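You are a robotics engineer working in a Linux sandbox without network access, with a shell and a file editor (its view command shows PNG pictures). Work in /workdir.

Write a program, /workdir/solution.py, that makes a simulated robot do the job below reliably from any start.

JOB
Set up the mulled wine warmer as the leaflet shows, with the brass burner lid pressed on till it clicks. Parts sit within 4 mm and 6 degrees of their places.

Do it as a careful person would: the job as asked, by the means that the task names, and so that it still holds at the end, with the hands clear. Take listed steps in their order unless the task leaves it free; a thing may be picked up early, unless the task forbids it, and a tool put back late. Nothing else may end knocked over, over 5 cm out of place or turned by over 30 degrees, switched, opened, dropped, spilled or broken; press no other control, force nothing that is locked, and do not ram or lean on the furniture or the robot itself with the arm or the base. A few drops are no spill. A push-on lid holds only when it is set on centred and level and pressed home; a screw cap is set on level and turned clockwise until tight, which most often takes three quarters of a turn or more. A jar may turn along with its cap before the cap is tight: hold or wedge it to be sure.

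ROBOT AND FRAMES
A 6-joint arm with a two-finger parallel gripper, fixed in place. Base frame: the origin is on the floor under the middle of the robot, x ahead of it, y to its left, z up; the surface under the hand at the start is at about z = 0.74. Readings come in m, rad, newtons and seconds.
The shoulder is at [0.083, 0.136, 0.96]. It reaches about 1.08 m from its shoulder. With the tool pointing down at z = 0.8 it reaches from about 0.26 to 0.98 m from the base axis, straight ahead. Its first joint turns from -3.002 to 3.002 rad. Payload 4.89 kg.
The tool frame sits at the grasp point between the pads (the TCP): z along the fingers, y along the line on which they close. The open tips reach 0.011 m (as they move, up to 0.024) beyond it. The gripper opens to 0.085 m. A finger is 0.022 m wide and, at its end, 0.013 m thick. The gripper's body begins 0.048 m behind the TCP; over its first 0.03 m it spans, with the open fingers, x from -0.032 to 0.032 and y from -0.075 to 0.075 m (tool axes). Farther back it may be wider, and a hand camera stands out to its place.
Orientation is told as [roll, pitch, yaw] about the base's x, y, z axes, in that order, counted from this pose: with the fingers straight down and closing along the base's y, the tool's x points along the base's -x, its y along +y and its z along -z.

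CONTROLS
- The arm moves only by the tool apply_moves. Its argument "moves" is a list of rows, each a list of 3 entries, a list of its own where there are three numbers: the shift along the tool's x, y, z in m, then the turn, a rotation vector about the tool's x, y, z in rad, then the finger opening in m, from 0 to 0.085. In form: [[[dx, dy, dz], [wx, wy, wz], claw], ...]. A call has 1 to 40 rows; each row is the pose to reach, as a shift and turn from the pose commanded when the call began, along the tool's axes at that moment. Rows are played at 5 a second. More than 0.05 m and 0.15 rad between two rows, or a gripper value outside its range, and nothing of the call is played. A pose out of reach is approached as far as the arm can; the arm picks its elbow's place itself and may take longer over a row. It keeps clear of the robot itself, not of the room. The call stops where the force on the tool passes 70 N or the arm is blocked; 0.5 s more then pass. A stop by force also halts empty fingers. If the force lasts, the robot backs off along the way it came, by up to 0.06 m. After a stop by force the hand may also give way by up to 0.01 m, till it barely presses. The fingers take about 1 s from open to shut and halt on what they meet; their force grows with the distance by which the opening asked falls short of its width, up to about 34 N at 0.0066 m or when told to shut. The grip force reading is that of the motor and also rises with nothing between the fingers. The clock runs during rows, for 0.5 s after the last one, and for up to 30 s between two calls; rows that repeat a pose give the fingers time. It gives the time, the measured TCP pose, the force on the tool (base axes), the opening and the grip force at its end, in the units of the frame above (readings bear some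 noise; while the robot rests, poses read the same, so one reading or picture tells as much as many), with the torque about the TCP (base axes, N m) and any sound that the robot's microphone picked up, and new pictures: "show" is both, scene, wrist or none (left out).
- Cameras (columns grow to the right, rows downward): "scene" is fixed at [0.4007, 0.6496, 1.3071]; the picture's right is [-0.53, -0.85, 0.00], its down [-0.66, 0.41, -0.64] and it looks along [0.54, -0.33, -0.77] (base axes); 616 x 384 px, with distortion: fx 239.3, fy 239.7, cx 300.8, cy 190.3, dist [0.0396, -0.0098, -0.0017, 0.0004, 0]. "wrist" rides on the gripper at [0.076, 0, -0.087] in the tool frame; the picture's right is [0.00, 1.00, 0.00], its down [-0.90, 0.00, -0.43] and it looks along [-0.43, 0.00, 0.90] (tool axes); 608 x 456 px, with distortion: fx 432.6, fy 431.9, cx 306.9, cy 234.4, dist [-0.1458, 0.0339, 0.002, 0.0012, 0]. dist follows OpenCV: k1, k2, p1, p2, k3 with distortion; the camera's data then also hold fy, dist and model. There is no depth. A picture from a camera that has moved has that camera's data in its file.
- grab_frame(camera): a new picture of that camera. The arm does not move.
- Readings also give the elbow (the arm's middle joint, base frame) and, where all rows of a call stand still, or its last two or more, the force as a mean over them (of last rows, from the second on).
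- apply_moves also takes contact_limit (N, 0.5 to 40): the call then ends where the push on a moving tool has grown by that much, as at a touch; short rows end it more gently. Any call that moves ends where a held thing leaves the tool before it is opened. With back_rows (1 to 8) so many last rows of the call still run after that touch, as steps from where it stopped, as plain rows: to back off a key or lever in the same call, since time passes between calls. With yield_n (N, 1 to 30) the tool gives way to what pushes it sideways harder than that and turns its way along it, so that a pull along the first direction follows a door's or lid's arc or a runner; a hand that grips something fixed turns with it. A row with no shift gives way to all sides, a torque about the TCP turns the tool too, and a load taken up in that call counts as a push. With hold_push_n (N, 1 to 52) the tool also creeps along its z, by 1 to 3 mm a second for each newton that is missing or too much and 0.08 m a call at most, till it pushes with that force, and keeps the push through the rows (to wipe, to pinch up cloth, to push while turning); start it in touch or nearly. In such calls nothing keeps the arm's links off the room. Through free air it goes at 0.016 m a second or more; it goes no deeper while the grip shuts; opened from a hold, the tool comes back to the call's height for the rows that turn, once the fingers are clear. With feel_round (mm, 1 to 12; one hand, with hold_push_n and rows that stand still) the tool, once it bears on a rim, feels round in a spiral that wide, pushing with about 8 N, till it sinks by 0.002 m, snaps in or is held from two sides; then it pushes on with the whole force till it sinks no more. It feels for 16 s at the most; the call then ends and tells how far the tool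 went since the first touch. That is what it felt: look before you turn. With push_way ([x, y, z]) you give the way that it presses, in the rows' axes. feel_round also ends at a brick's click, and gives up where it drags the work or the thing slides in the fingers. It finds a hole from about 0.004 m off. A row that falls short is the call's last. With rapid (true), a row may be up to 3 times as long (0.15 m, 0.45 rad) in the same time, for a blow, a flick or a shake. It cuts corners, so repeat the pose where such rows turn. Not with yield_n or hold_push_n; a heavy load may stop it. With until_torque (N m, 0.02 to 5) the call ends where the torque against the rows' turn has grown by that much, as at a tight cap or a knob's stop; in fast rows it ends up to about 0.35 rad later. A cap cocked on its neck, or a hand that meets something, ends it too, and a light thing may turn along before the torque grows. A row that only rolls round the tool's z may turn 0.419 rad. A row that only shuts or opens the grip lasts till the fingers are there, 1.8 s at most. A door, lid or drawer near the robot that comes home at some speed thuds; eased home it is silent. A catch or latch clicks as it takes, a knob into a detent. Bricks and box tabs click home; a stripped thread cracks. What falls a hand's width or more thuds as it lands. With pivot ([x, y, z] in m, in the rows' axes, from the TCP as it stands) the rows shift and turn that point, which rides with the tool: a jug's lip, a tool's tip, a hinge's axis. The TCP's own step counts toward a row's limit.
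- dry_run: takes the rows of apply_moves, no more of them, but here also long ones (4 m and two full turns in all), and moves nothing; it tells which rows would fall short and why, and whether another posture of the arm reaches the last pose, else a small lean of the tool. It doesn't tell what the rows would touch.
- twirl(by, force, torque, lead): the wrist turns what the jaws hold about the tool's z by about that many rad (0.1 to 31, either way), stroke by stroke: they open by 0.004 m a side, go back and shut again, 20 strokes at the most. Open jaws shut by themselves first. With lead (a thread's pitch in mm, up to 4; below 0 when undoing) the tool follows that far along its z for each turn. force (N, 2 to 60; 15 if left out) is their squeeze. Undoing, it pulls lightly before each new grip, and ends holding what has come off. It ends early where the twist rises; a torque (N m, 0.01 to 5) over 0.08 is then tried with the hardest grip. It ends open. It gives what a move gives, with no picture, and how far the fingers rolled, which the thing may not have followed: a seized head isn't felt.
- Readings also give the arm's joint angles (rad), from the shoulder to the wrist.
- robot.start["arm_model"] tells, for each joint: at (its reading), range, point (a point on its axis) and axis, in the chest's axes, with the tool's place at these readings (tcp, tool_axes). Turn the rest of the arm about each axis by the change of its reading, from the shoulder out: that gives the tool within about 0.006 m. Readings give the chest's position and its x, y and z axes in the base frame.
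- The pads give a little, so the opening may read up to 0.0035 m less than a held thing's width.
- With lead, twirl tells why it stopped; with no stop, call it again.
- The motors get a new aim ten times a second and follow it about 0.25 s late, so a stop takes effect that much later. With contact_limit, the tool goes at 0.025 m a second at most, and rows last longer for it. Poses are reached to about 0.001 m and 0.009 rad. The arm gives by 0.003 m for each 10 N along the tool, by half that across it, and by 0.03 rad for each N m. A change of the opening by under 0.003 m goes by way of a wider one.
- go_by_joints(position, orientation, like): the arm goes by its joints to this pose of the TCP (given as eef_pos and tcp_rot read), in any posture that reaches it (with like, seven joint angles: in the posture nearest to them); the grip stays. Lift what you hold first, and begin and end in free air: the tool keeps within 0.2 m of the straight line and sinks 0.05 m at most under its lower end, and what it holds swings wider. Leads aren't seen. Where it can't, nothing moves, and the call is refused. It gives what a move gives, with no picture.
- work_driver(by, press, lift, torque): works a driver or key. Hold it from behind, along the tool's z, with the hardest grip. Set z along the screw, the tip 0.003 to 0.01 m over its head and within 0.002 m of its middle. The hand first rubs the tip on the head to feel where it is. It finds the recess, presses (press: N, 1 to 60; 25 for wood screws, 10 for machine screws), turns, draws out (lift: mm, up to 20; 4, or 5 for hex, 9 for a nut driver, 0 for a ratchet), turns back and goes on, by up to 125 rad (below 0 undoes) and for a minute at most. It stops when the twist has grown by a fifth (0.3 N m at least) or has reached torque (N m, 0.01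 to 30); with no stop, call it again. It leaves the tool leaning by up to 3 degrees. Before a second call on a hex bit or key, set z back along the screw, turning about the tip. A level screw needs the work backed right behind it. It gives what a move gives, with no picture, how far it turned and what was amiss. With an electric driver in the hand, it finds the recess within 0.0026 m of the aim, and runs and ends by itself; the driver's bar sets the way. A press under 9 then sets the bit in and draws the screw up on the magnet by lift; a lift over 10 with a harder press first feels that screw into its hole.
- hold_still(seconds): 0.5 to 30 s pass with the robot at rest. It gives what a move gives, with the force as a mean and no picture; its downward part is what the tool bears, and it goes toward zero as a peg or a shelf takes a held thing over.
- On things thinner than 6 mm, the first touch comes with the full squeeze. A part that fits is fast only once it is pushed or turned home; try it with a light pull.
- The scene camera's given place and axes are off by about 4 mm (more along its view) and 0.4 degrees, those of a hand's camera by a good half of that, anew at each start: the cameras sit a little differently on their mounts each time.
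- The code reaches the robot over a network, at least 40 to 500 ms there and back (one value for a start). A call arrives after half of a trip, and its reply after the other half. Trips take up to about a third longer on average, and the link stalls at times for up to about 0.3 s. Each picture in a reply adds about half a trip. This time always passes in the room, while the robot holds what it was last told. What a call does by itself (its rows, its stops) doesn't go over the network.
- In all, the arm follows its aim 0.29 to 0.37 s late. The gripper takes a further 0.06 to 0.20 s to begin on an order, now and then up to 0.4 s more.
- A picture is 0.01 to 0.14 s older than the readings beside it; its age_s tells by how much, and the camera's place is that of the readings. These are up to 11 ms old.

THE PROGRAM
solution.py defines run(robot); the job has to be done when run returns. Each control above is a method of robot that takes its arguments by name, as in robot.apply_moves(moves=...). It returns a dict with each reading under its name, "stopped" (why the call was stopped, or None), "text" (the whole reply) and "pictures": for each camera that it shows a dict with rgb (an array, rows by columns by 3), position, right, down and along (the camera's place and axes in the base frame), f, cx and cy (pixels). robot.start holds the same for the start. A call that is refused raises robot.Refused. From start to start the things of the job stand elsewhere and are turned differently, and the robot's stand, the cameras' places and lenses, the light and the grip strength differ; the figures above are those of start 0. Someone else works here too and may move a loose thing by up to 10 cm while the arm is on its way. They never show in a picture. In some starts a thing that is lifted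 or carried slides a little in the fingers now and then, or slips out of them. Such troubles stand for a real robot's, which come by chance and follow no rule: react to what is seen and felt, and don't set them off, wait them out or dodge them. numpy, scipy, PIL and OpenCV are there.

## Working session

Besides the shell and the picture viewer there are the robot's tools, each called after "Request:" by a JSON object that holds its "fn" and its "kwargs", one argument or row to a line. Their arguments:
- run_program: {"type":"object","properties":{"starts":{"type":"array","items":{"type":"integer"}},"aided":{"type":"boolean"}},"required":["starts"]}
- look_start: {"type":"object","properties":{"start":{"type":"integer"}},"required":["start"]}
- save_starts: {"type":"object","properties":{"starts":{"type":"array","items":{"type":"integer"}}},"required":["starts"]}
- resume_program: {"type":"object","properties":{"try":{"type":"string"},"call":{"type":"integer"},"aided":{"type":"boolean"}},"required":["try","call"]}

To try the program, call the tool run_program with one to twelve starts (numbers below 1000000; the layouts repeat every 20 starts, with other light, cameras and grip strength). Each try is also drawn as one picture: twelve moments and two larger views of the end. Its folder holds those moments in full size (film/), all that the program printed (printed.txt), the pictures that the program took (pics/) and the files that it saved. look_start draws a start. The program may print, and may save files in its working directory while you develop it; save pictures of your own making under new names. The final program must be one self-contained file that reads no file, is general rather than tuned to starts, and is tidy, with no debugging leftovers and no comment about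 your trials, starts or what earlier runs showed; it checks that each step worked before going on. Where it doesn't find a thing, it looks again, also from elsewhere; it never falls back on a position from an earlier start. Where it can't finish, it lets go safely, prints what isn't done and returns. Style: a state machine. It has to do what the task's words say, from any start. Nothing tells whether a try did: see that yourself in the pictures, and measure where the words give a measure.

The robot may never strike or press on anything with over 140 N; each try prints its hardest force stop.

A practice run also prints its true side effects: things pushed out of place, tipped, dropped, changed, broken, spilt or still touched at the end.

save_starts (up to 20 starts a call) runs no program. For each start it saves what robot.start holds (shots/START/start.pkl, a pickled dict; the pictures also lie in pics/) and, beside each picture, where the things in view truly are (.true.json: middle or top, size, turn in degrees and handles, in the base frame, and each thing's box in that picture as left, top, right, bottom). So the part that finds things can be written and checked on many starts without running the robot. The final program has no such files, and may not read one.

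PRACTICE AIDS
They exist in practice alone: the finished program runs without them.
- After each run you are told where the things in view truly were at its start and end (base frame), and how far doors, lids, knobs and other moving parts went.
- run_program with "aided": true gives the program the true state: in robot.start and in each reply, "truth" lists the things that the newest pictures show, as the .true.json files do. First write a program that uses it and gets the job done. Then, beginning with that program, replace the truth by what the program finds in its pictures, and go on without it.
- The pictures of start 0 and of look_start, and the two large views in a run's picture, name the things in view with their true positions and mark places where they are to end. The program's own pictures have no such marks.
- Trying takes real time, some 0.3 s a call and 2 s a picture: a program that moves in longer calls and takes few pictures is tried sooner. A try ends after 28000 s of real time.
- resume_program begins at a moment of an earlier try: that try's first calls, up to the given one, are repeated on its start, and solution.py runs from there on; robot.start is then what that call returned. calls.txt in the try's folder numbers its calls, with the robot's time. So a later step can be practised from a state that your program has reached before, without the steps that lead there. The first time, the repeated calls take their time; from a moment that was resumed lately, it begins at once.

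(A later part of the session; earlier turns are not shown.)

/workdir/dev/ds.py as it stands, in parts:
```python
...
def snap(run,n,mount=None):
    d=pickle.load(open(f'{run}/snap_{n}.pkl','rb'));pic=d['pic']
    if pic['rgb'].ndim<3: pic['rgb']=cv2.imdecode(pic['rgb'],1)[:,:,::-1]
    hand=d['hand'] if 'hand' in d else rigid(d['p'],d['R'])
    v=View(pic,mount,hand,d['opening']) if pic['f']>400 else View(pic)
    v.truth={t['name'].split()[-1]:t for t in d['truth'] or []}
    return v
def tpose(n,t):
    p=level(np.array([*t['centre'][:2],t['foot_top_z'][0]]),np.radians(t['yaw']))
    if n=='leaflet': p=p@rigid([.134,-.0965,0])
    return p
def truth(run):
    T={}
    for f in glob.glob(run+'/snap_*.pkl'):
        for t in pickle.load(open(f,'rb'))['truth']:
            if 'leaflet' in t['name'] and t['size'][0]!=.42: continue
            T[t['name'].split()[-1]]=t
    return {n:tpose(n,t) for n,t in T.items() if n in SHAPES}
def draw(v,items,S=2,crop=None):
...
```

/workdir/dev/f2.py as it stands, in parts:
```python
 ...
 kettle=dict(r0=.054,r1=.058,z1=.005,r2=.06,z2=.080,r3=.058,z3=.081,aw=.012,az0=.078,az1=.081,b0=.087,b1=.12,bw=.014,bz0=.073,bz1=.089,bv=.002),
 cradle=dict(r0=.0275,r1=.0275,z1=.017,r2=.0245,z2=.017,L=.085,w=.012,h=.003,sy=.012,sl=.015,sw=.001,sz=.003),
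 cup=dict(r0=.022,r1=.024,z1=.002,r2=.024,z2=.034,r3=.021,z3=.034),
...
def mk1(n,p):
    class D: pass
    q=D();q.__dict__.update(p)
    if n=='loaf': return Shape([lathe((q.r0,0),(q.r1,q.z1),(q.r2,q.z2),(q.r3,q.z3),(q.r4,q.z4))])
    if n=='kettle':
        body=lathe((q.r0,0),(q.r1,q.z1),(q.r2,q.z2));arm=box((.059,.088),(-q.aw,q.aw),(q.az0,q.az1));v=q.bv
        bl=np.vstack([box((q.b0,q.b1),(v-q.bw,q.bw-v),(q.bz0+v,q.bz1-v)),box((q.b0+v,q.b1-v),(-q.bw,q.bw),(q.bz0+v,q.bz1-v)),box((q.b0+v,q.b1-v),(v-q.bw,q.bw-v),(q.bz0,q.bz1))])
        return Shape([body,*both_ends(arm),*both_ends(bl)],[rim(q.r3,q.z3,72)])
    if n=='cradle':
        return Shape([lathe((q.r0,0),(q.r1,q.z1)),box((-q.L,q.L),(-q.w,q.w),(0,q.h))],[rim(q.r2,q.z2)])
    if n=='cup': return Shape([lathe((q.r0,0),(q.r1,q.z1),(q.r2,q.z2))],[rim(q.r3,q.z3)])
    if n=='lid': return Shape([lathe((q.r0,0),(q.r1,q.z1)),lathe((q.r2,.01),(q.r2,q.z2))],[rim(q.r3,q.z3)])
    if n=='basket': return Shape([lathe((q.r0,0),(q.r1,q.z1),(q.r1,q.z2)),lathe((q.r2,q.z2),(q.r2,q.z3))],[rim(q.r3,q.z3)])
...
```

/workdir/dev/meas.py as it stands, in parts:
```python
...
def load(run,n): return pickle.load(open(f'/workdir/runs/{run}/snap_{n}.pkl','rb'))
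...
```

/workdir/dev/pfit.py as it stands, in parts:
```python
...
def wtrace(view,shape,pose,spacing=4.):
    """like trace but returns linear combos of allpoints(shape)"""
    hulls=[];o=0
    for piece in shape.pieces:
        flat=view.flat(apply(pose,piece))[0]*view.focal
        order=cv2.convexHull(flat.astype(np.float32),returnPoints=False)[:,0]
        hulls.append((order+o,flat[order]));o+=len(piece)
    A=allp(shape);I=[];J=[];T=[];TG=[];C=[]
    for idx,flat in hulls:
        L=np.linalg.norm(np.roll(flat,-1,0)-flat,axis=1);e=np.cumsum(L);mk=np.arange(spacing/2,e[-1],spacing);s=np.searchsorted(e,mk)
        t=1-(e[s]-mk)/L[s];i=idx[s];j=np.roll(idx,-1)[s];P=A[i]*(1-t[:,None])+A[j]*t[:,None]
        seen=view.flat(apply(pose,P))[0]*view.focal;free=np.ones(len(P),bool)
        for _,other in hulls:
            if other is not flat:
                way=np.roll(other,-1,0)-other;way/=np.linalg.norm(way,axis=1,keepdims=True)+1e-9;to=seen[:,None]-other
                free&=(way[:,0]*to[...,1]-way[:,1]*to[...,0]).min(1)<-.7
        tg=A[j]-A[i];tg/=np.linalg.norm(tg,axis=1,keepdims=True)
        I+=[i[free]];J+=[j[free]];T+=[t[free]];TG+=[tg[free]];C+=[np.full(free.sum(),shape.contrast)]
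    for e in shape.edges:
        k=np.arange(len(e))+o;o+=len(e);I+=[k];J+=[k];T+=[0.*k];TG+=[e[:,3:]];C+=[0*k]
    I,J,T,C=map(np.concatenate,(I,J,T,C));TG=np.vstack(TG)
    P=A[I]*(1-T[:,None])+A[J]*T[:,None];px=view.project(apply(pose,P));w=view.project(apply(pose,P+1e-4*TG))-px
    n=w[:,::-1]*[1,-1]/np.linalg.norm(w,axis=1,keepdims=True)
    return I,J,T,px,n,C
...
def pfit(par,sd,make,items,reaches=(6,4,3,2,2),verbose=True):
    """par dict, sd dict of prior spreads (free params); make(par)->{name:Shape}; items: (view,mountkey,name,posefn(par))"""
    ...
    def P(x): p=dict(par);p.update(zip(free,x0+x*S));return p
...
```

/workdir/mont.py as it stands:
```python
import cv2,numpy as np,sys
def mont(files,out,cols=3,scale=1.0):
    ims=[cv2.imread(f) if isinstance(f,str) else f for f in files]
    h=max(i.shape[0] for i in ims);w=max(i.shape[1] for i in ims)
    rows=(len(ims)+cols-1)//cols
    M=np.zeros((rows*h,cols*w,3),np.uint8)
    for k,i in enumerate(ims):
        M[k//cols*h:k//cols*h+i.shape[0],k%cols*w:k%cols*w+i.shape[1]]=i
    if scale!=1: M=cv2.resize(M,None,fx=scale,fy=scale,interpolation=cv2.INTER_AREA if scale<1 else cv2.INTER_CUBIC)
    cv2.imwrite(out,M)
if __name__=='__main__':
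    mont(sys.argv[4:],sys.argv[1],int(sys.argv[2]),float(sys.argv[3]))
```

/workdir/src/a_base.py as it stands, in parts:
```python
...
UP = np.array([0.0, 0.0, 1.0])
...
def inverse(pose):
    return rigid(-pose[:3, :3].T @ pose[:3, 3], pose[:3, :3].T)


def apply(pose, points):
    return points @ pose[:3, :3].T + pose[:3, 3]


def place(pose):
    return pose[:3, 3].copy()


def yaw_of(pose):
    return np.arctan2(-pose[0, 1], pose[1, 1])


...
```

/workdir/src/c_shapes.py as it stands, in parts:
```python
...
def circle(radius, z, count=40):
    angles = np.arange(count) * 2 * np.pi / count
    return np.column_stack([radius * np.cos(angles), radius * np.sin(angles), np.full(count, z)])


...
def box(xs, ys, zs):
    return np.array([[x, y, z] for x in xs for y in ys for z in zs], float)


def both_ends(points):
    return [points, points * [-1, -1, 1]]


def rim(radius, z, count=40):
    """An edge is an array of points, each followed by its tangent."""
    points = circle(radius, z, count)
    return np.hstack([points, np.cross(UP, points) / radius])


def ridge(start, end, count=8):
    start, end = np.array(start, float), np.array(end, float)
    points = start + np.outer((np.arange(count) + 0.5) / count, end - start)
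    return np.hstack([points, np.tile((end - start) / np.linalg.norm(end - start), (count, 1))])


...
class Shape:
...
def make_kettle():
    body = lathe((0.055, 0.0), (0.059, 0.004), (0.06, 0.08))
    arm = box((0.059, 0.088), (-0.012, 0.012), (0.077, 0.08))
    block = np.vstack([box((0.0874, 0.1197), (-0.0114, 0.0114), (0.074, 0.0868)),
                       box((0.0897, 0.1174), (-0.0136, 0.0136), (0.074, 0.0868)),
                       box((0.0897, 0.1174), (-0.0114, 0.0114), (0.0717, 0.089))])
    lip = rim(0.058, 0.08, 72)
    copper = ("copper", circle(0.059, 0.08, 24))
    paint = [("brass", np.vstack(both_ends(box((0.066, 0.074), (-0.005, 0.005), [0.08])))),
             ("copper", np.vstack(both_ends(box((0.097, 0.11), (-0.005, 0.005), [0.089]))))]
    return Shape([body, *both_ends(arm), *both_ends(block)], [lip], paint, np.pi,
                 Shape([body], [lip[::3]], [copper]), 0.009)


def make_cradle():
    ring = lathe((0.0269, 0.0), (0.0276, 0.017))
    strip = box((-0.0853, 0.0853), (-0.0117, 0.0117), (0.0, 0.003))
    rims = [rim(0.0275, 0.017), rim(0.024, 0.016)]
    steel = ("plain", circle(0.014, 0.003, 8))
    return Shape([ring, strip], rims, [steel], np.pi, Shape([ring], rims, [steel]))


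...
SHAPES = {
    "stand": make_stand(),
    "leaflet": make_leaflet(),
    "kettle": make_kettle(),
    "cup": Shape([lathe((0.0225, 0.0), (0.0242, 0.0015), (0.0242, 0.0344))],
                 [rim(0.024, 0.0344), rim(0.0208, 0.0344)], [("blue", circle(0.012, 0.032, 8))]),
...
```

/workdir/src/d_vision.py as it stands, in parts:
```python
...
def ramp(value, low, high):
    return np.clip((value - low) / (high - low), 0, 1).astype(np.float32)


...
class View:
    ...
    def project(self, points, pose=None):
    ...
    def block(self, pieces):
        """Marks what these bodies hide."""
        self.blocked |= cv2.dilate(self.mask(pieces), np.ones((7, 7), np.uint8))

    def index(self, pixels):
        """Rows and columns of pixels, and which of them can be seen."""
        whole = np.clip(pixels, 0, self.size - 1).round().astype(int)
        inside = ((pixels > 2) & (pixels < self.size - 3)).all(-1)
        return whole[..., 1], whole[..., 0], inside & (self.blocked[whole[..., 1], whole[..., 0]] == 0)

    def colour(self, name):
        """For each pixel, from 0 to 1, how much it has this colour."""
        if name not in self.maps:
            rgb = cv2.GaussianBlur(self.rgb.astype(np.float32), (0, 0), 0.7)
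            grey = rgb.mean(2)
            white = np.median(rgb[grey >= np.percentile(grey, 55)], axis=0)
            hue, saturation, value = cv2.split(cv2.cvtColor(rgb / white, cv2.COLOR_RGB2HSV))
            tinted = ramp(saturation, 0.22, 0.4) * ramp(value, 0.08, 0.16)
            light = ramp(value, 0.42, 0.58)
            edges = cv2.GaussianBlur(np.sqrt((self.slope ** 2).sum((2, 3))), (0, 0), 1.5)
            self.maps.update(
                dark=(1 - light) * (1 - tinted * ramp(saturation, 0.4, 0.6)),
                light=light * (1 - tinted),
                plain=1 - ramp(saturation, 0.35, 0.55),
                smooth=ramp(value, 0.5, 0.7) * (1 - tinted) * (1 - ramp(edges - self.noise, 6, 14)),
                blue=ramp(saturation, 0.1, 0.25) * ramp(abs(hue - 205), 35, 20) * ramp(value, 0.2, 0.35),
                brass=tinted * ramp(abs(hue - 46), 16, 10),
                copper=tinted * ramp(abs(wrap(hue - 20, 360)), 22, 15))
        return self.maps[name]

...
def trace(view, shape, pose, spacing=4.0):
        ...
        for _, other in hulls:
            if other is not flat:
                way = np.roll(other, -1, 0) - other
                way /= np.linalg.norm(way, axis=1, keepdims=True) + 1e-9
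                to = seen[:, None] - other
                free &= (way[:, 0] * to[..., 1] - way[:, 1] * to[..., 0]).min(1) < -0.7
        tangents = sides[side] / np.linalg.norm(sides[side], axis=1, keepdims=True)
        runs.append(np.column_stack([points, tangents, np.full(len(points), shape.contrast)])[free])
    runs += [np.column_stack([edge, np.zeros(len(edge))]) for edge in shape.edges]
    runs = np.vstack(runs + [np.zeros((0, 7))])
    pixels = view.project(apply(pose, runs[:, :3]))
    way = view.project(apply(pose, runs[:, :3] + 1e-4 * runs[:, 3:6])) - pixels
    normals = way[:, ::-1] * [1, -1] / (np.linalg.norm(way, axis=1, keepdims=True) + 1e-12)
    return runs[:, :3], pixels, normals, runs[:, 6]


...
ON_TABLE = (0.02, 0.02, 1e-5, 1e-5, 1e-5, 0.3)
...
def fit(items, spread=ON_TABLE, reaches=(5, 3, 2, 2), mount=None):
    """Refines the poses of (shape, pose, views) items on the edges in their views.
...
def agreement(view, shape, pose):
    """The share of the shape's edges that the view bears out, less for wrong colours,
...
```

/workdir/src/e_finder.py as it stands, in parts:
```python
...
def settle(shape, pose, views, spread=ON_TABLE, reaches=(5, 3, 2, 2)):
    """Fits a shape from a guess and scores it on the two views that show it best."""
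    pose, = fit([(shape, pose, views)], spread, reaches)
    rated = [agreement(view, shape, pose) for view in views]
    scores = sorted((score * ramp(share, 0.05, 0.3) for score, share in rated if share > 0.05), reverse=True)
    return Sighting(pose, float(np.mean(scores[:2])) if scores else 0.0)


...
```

View /tmp/a.png

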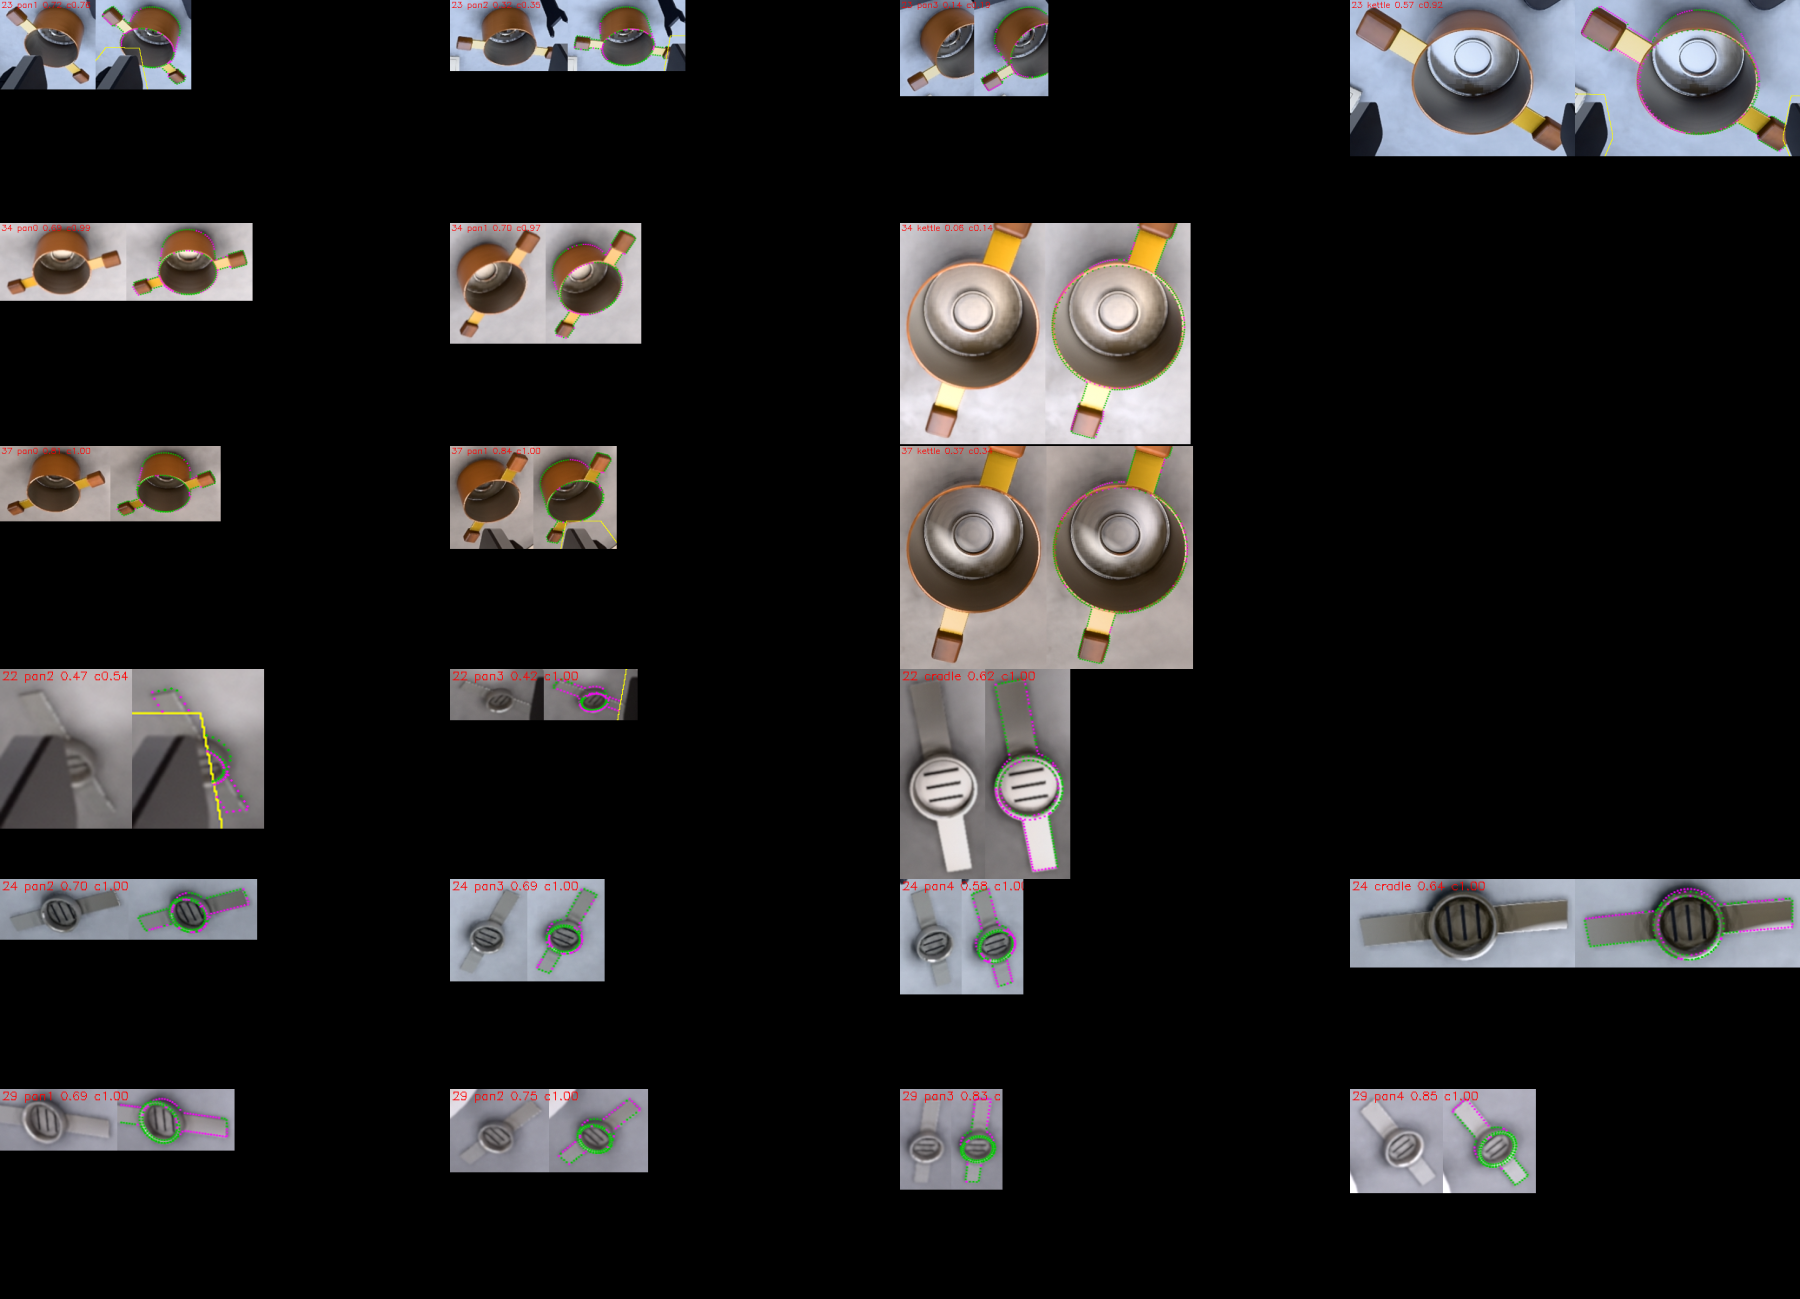

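```bash
cd /workdir && python3 - <<'EOF'
s=open('src/c_shapes.py').read()
s=s.replace('''    """An edge is an array of points, each followed by its tangent."""
    points = circle(radius, z, count)
    return np.hstack([points, np.cross(UP, points) / radius])''','''    """An edge is an array of points, each followed by its tangent and its contrast."""
    points = circle(radius, z, count)
    return np.column_stack([points, np.cross(UP, points) / radius, np.zeros(count)])''')
s=s.replace('''def ridge(start, end, count=8):''','''def ridge(start, end, contrast=0, count=8):''')
s=s.replace('''    return np.hstack([points, np.tile((end - start) / np.linalg.norm(end - start), (count, 1))])''','''    return np.hstack([points, np.tile([*(end - start) / np.linalg.norm(end - start), contrast], (count, 1))])''')
a=s.index('    paint = [("brass", np.vstack(both_ends(box((0.066');b=s.index('def make_cradle')
s=s[:a]+'''    handles = both_ends(np.vstack([box((0.066, 0.074), (-0.005, 0.005), [0.08]),
                                   box((0.097, 0.11), (-0.005, 0.005), [0.089])]))
    return Shape([body, *both_ends(arm), *both_ends(block)], [lip], [("warm", np.vstack([wall, *handles]))],
                 np.pi, Shape([body], [lip[::3]], [("copper", wall)]), 0.009)


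'''+s[b:]
s=s.replace('''    copper = ("copper", circle(0.059, 0.08, 24))''','''    wall = circle(0.059, 0.08, 24)''')
s=s.replace('''    return Shape([ring, strip], rims, [steel], np.pi, Shape([ring], rims, [steel]))''','''    slots = [ridge((x + side * 0.0014, -0.013, 0.003), (x + side * 0.0014, 0.013, 0.003), side)
             for x in (-0.012, 0.0, 0.012) for side in (-1, 1)]
    return Shape([ring, strip], rims + slots, [steel], np.pi, Shape([ring], rims, [steel]))''')
open('src/c_shapes.py','w').write(s)
s=open('src/d_vision.py').read()
s=s.replace('''    runs += [np.column_stack([edge, np.zeros(len(edge))]) for edge in shape.edges]
    runs = np.vstack(runs + [np.zeros((0, 7))])''','''    runs = np.vstack(runs + shape.edges + [np.zeros((0, 7))])''')
s=s.replace('''                brass=tinted''','''                warm=ramp(saturation, 0.15, 0.35) * ramp(abs(hue - 33), 35, 27),
                brass=tinted''')
open('src/d_vision.py','w').write(s)
s=open('dev/pfit.py').read()
s=s.replace("TG+=[e[:,3:]];C+=[0*k]","TG+=[e[:,3:6]];C+=[e[:,6]]")
open('dev/pfit.py','w').write(s)
s=open('dev/f2.py').read()
s=s.replace("[rim(q.r2,q.z2)])","[rim(q.r2,q.z2)]+[ridge((x+s*q.sw,-.013,q.sz),(x+s*q.sw,.013,q.sz),s) for x in (-q.sy,0,q.sy) for s in (-1,1)])").replace("sw=.001,","sw=.0014,")
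open('dev/f2.py','w').write(s)
EOF
cd dev; python3 f2.py cradle; cat > t5.py <<'EOF'
from ds import *
run='/workdir/runs/006_start12';m=np.zeros(6)
t=pickle.load(open(run+'/snap_cup_done.pkl','rb'))['truth'];S=[tpose('stand',x) for x in t if 'stand' in x['name']][0]
sv=[snap(run,n,m) for n in 'cup_done lid_done cup_hi lid_hi kettle_hi basket_hi'.split()]
S,=fit([(SHAPES['stand'],S,sv)],ON_TABLE,(9,6,4,3,2,2),m);print(m.round(4),place(S),[agreement(v,SHAPES['stand'],S) for v in sv])
ims=[]
for n in 'cup lid kettle basket cradle loaf'.split():
    v=snap(run,n+'_hi',m);P=settle(SHAPES[n],tpose(n,v.truth[n]),[v,snap(run,n+'_lo',m)]);v=snap(run,n+'_at',m);H=inverse(v.hand)@P.pose
    print(n,'table',round(P.score,2),(place(H)*1e3).round(1))
    for k in 'at lift over pre set'.split():
        v=snap(run,f'{n}_{k}',m);s=settle(SHAPES[n],v.hand@H,[v],(.003,.003,.003,.04,.04,.04),(8,5,3,2,2));h=inverse(v.hand)@s.pose
        st=''
        if k in('over','pre'):
            w=snap(run,f'{n}_{k}',m);w.block([apply(s.pose,p) for p in SHAPES[n].pieces]);q=settle(SHAPES['stand'],S,[w]);st=f"stand {q.score:.2f} {agreement(w,SHAPES['stand'],S)[1]:.2f} {((place(q.pose)-place(S))*1e3).round(1)}"
        print(f"   {k:5} {s.score:.2f} vis {agreement(v,SHAPES[n],s.pose)[1]:.2f}",(place(h)*1e3).round(1),'tilt',(np.degrees((H[:3,:3].T@h[:3,:3])[:2,2])).round(1),'yaw',round(np.degrees(yaw_of(inverse(H)@h)),1),st)
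        if k in('lift','over','pre'): ims.append(draw(v,[(SHAPES[n],s.pose)],1))
mont(ims,'/tmp/a.png',6,.66)
EOF
python3 t5.py
```

```text
median 0.28636611303559295 6690
cradle r0=26.86(0.09) r1=27.64(0.06) z1=17.38(0.13) r2=23.83(0.04) z2=15.85(0.10) L=85.26(0.07) w=11.67(0.03) h=3.32(0.11) sy=12.01(0.04) sl=15.00(1.00) sw=1.37(0.03) sz=3.74(0.13)
[-0.0008 -0.0009  0.0023 -0.0004  0.0034  0.0046] [0.59446222 0.25872867 0.74000001] [(np.float32(0.9856445), np.float64(0.27566539923954375)), (np.float32(0.99097645), np.float64(0.30655391120507397)), (0.0, 0.0), (np.float32(0.78701687), np.float64(0.3925233644859813)), (np.float32(0.9535791), np.float64(0.1401098901098901)), (0.0, 0.0)]
cup table 0.93 [ 1.3  0.4 35.2]
   at    0.81 vis 1.00 [ 0.9  0.5 35.6] tilt [ 0.1 -0.4] yaw 0.1 
   lift  0.95 vis 0.70 [ 0.5 -0.3 36.2] tilt [-0.4 -0.3] yaw 0.1 
   over  0.96 vis 0.69 [ 1.  -0.2 35.6] tilt [-0.1 -0.4] yaw 0.2 stand 0.97 0.78 [-0.2 -0.   0. ]
   pre   0.80 vis 0.70 [ 0.7  0.  36. ] tilt [-0.2 -0.5] yaw 0.0 stand 0.22 0.11 [ 0.1 -0.  -0. ]
   set   0.75 vis 0.68 [ 1.3 -0.3 35.4] tilt [-0.1 -0.1] yaw -0.1 
lid table 0.97 [ 1.8  1.2 36.8]
   at    0.96 vis 0.96 [ 1.7  1.2 36.6] tilt [-0.4  0. ] yaw 0.2 
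   lift  0.98 vis 0.72 [ 1.7  0.1 36.9] tilt [-0.6  0.3] yaw -0.1 
   over  0.89 vis 0.72 [ 2.  -0.  36.6] tilt [0.  0.2] yaw -0.1 stand 0.96 0.72 [-0.3 -0.3 -0. ]
   pre   0.93 vis 0.72 [ 1.6 -0.2 37. ] tilt [-0.2  0.1] yaw -0.1 stand 0.39 0.15 [ 0.1 -0.2 -0. ]
   set   0.95 vis 0.70 [ 2.4 -0.1 33.2] tilt [-0.3  0. ] yaw -0.1 
kettle table 0.84 [  1.2 -59.   73.1]
   at    0.64 vis 0.23 [  2.  -58.3  72.4] tilt [-0.2 -0.6] yaw -0.1 
   lift  0.43 vis 0.21 [  2.3 -57.1  76.5] tilt [ 0.9 -1.8] yaw 0.8 
   over  0.46 vis 0.22 [  2.5 -57.4  77.4] tilt [ 1.1 -1.5] yaw 1.4 stand 0.98 0.38 [ 0.3 -0.5 -0. ]
   pre   0.39 vis 0.19 [  2.8 -57.1  75.5] tilt [ 1.2 -0.6] yaw 1.7 stand 0.29 0.13 [ 0.7 -0.5 -0. ]
   set   0.46 vis 0.21 [  2.5 -57.7  77.5] tilt [ 0.8 -1.4] yaw 1.4 
basket table 0.88 [ 2.2 -0.2 63.6]
   at    0.84 vis 1.00 [ 2.1 -0.4 63.5] tilt [-0.5 -0. ] yaw -0.1 
   lift  0.83 vis 0.75 [ 3.1  0.5 63.1] tilt [1.1 0.3] yaw 0.1 
   over  0.83 vis 0.74 [ 4.   0.2 62.7] tilt [0.7 0.6] yaw 0.2 stand 0.02 0.50 [ 0.1 -0.2 -0. ]
   pre   0.80 vis 0.75 [ 3.8  0.2 62.8] tilt [0.8 0.4] yaw 0.2 stand 0.00 0.38 [ 0.6 -0.5 -0. ]
   set   0.78 vis 0.75 [ 4.6 -0.1 62. ] tilt [0.8 1. ] yaw 0.2 
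cradle table 0.91 [ 1.3  0.6 24.1]
   at    0.86 vis 0.83 [ 1.6  0.4 23.6] tilt [-0.4 -0. ] yaw 0.1 
   lift  0.80 vis 0.69 [ 1.2 -0.1 23.5] tilt [-0.6  0.2] yaw -0.3 
   over  0.81 vis 0.70 [ 1.4  0.1 23.3] tilt [-1.5  0.5] yaw -0.4 stand 0.00 0.52 [ 0.3 -0.7 -0. ]
   pre   0.77 vis 0.70 [ 1.2  0.  23.4] tilt [-1.1  0.6] yaw -0.5 stand 0.00 0.47 [ 0.9 -0.3 -0. ]
   set   0.75 vis 0.69 [ 1.4  0.2 23.4] tilt [-0.8  0.4] yaw -0.5 
loaf table 0.97 [ 1.4 -0.1 71.9]
   at    0.95 vis 0.90 [ 1.7 -0.2 72.5] tilt [-0.7 -0.1] yaw -0.0 
   lift  0.92 vis 0.63 [ 1.4 -0.4 72.4] tilt [-0.4  0.3] yaw -0.4 
   over  0.83 vis 0.64 [ 1.6  0.1 72.6] tilt [-0.3  0.4] yaw -0.7 stand 0.00 0.52 [ 0.7 -0.4 -0. ]
   pre   0.86 vis 0.63 [ 2.   0.  72.4] tilt [-0.5  0.3] yaw -0.4 stand 0.00 0.47 [ 0.3 -0.6 -0. ]
   set   0.71 vis 0.64 [-1.2 -0.4 72.6] tilt [1.4 0.5] yaw 0.3 
```

View /tmp/a.png

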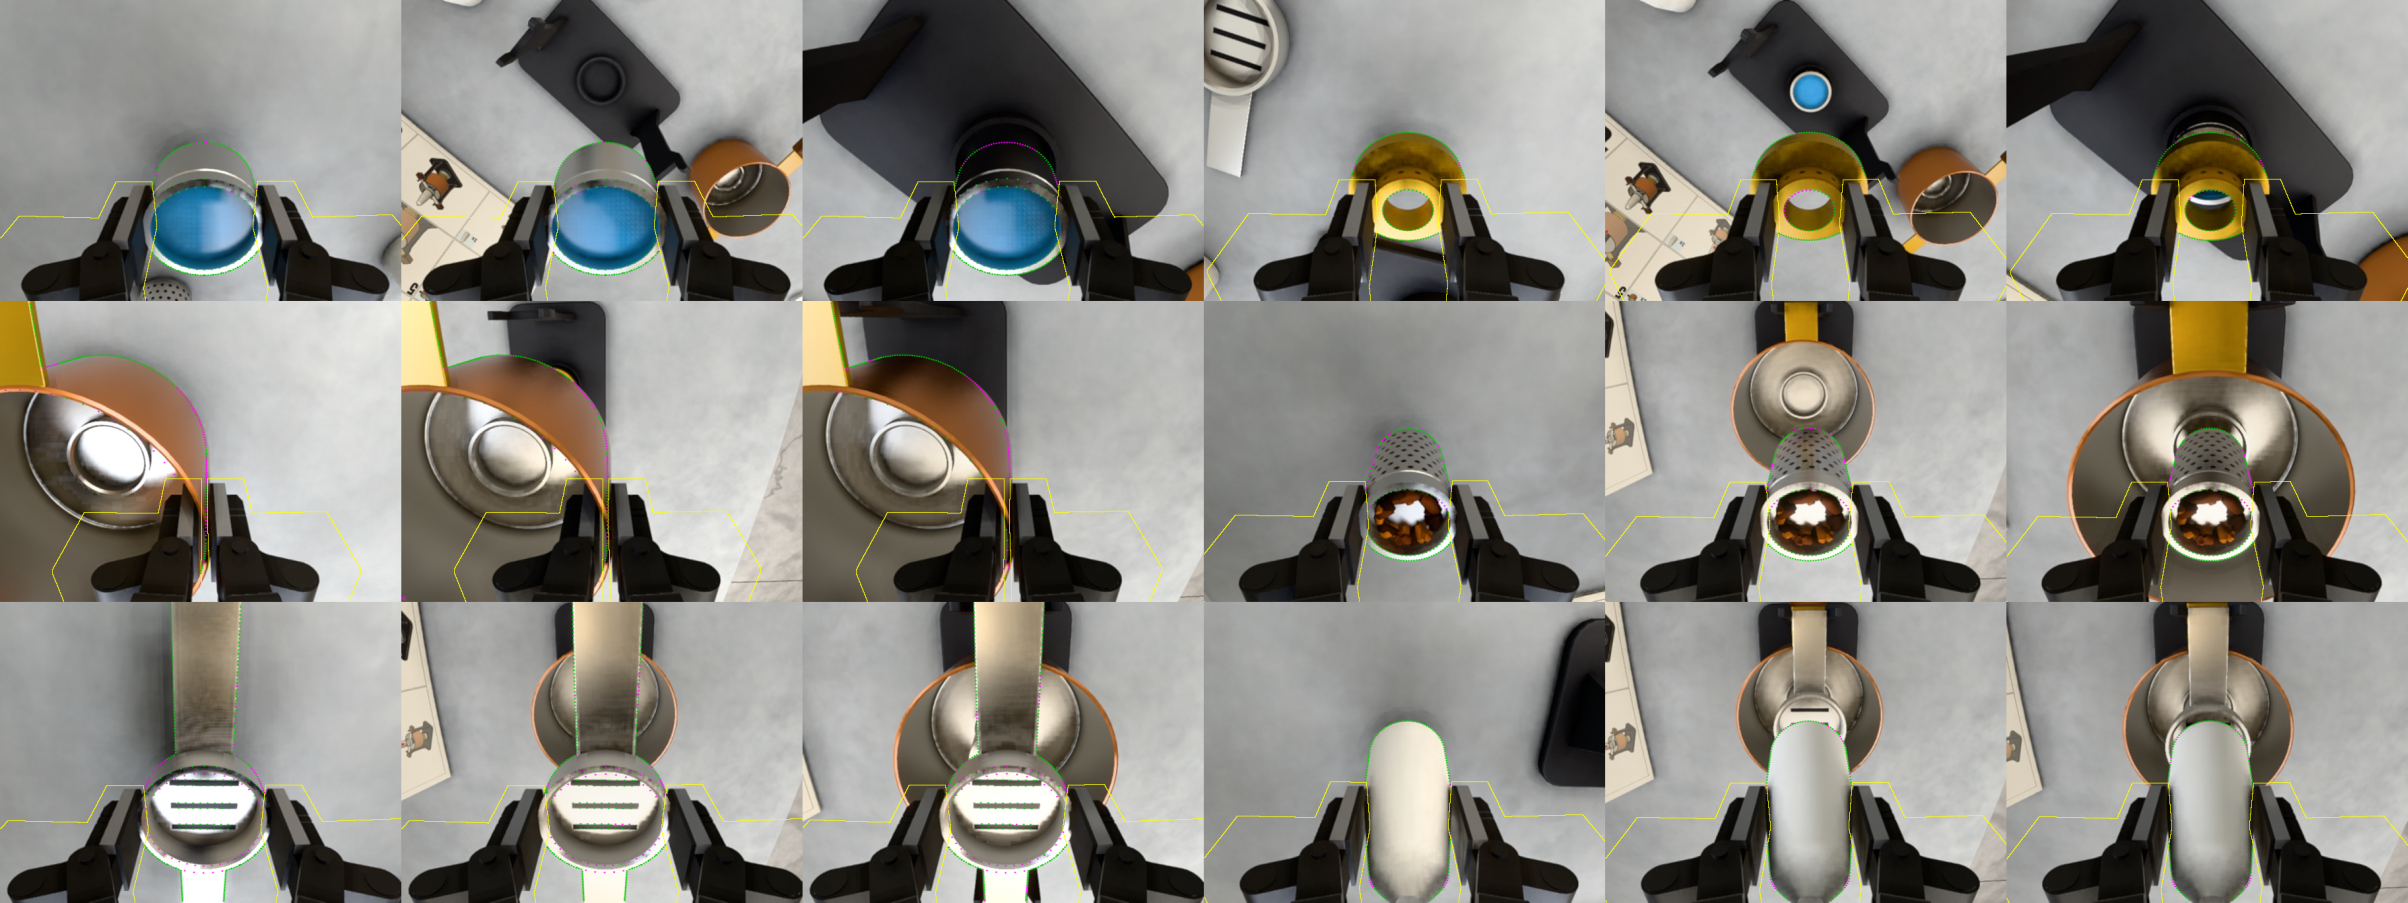

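```bash
cd /workdir/dev && cat > v2.py <<'EOF'
from ds import *
run='/workdir/runs/006_start12';m=np.array([-0.0008,-0.0009,0.0023,-0.0004,0.0034,0.0046])
v=snap(run,'kettle_hi',m);P=settle(SHAPES['kettle'],tpose('kettle',v.truth['kettle']),[v,snap(run,'kettle_lo',m)]).pose
ims=[]
for k in ('at','lo'):
    v=snap(run,'kettle_'+k,m);im=draw(v,[(SHAPES['kettle'],P)],2)
    for r,z,c in ((.057,.004,(0,0,255)),(.021,.010,(255,0,0)),(.024,.010,(255,0,0))):
        for q in v.project(apply(P,circle(r,z,60))): cv2.circle(im,tuple(((q+.5)*2).astype(int)),2,c,-1)
    ims.append(im)
mont(ims,'/tmp/a.png',2)
EOF
python3 v2.py
```

```text
(no output)
```

View /tmp/a.png

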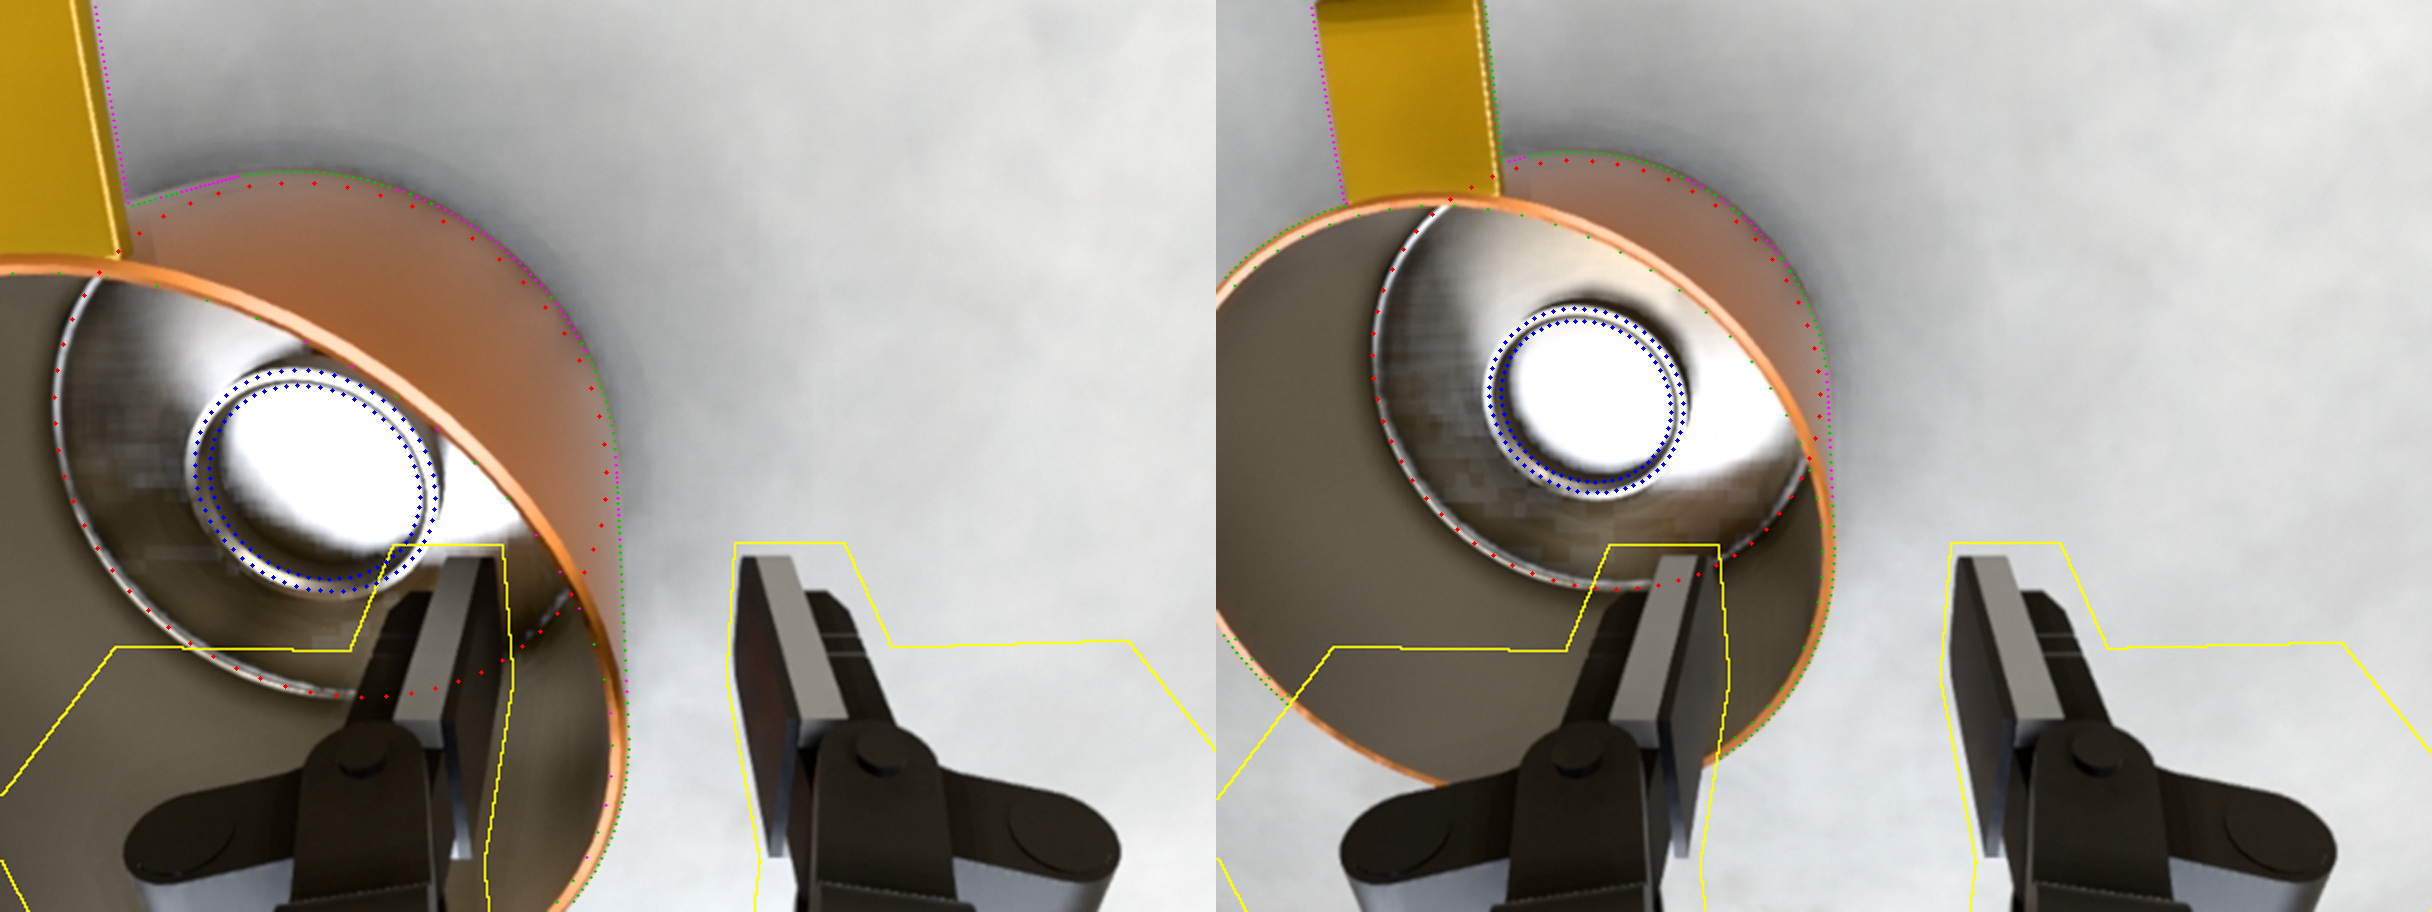

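```bash
cd /workdir && grep -n -A3 -E "^(down|press|open|grip)" runs/006_start12/printed.txt | cut -c1-420 | sed -n 1,34p; grep -n -i "snap" runs/006_start12/printed.txt | cut -c1-900 | head -3; cat start0/pics/000_wrist.json | tr -d ' \n'
```

```text
4:grip 14.4 [0.5316, -0.0822, 0.7753] [0.002, -0.002, -0.148] F [-1.0, 0.0, 0.0] [-0.03, -0.02, 0.02] op 0.0475 37.8 None {'mean force': [0.09, 0.09, 0.28]}
5-lift 15.7 [0.5331, -0.0822, 0.8046] [0.002, -0.002, -0.148] F [-0.4, -0.1, -1.2] [0.03, -0.02, 0.01] op 0.0475 38.1 None {'mean force': [-0.41, 0.48, -0.46]}
6-{'name': 'fuel cup', 'centre': [0.533, -0.082, 0.786], 'size': [0.048, 0.048, 0.034], 'yaw': -64.0, 'tilt': 0, 'foot_top_z': [0.769, 0.803]}
7-up 18.2 [0.5298, -0.0829, 1.0311] [0.002, -0.002, -0.148] F [-0.6, -0.3, -0.7] [-0.04, 0.01, 0.01] op 0.0475 38.5 None {'mean force': [-0.38, 0.29, -0.12]}
--
15:down 29.4 [0.5947, 0.2589, 0.7855] [-0.004, 0.002, 0.831] F [-0.7, 0.1, 0.1] [0.01, 0.02, -0.02] op 0.0475 37.9 stopped in row 10: the force on the tool changed by as much as was asked; the commanded pose now lies on the row's line, as far along as the tool got {'stopped in row 10': "the force on the tool changed by as much as was asked; the commanded pose now lies on the row's line, as far along as the tool got"}
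16-   z err 0.0004999999999999449
17-{'name': 'fuel cup', 'centre': [0.595, 0.259, 0.767], 'size': [0.048, 0.048, 0.034], 'yaw': -8.0, 'tilt': 0, 'foot_top_z': [0.75, 0.784]}
18:open 31.3 [0.5947, 0.2589, 0.7855] [-0.004, 0.002, 0.831] F [-0.6, -0.5, -0.1] [-0.02, 0.0, -0.01] op 0.0623 0.0 None {'mean force': [0.11, -0.19, 0.01]}
19-{'name': 'fuel cup', 'centre': [0.595, 0.259, 0.767], 'size': [0.048, 0.048, 0.034], 'yaw': -7.0, 'tilt': 0, 'foot_top_z': [0.75, 0.784]}
20-   err [0.2 1.4 0.5] [ 2. -5.  1.]
21-   err [ 0.4 -0.4  0.7] [1. 3. 1.]
--
23:grip 45.5 [0.4722, 0.1916, 0.7768] [0.0, -0.005, 0.381] F [-1.0, -0.6, 0.1] [-0.02, 0.0, 0.0] op 0.031 38.6 None {'mean force': [0.03, 0.12, 0.16]}
24-lift 46.8 [0.4728, 0.1918, 0.8092] [0.0, -0.005, 0.381] F [-0.2, -0.9, 0.7] [-0.01, 0.01, 0.02] op 0.031 39.0 None {'mean force': [-0.4, -0.34, 0.08]}
25-{'name': 'brass burner lid', 'centre': [0.473, 0.192, 0.783], 'size': [0.055, 0.055, 0.022], 'yaw': 39.0, 'tilt': 0, 'foot_top_z': [0.772, 0.794]}
26-up 49.1 [0.4727, 0.193, 1.0316] [0.0, -0.005, 0.381] F [-1.0, -0.2, -0.1] [-0.01, 0.01, -0.01] op 0.031 38.9 None {'mean force': [-0.73, -0.19, 0.68]}
--
34:down 59.1 [0.5963, 0.2602, 0.8161] [-0.007, 0.002, 0.84] F [-0.3, 0.6, -0.7] [0.03, -0.01, -0.02] op 0.031 39.1 stopped in row 9: the force on the tool changed by as much as was asked; the commanded pose now lies on the row's line, as far along as the tool got {'stopped in row 9': "the force on the tool changed by as much as was asked; the commanded pose now lies on the row's line, as far along as the tool got"}
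35-   z err 0.0030999999999999917
36-time: 62.8
37-eef_pos: [0.5971, 0.2602, 0.8114]
--
42:opening: 0.031
43:grip_force: 38.7
44-joint angles: [0.223, 0.506, 0.0, 1.857, 2.368, 1.567, -0.613]
45-elbow: [0.2642, 0.0542, 1.328]
46-joints allow a turn about the tool's z of: [3.665, -2.443]
--
50:press 62.8 [0.5971, 0.2602, 0.8114] [0.0, -0.007, 0.836] F [-8.1, 0.7, 43.4] [-0.09, 0.44, -0.01] op 0.031 38.7 None {'mean force': [-7.14, -0.31, 37.8], 'heard': 'snap'}
51-{'name': 'brass burner lid', 'centre': [0.597, 0.26, 0.789], 'size': [0.055, 0.055, 0.022], 'yaw': 63.0, 'tilt': 0, 'foot_top_z': [0.778, 0.8]}
52:open 65.5 [0.5971, 0.2604, 0.8117] [0.0, -0.002, 0.834] F [-0.1, -0.1, 0.2] [0.01, -0.01, -0.02] op 0.0451 0.0 None {'mean force': [0.08, -0.23, 0.14]}
53-{'name': 'brass burner lid', 'centre': [0.597, 0.26, 0.789], 'size': [0.055, 0.055, 0.022], 'yaw': 63.0, 'tilt': 0, 'foot_top_z': [0.778, 0.8]}
54-   err [ 0.5 -2.  -1.2] [-0.  3.  2.]
49:heard: snap
50:press 62.8 [0.5971, 0.2602, 0.8114] [0.0, -0.007, 0.836] F [-8.1, 0.7, 43.4] [-0.09, 0.44, -0.01] op 0.031 38.7 None {'mean force': [-7.14, -0.31, 37.8], 'heard': 'snap'}
{"position":[0.4667,0.0547,1.1337],"right":[-0.0017,1.0,-0.0012],"down":[0.9033,0.0021,0.429],"along":[0.429,-0.0004,-0.9033],"f":432.6,"cx":306.9,"cy":234.4,"fy":431.9,"dist":[-0.1458,0.0339,0.002,0.0012,0],"model":"radial","age_s":0.106}
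```

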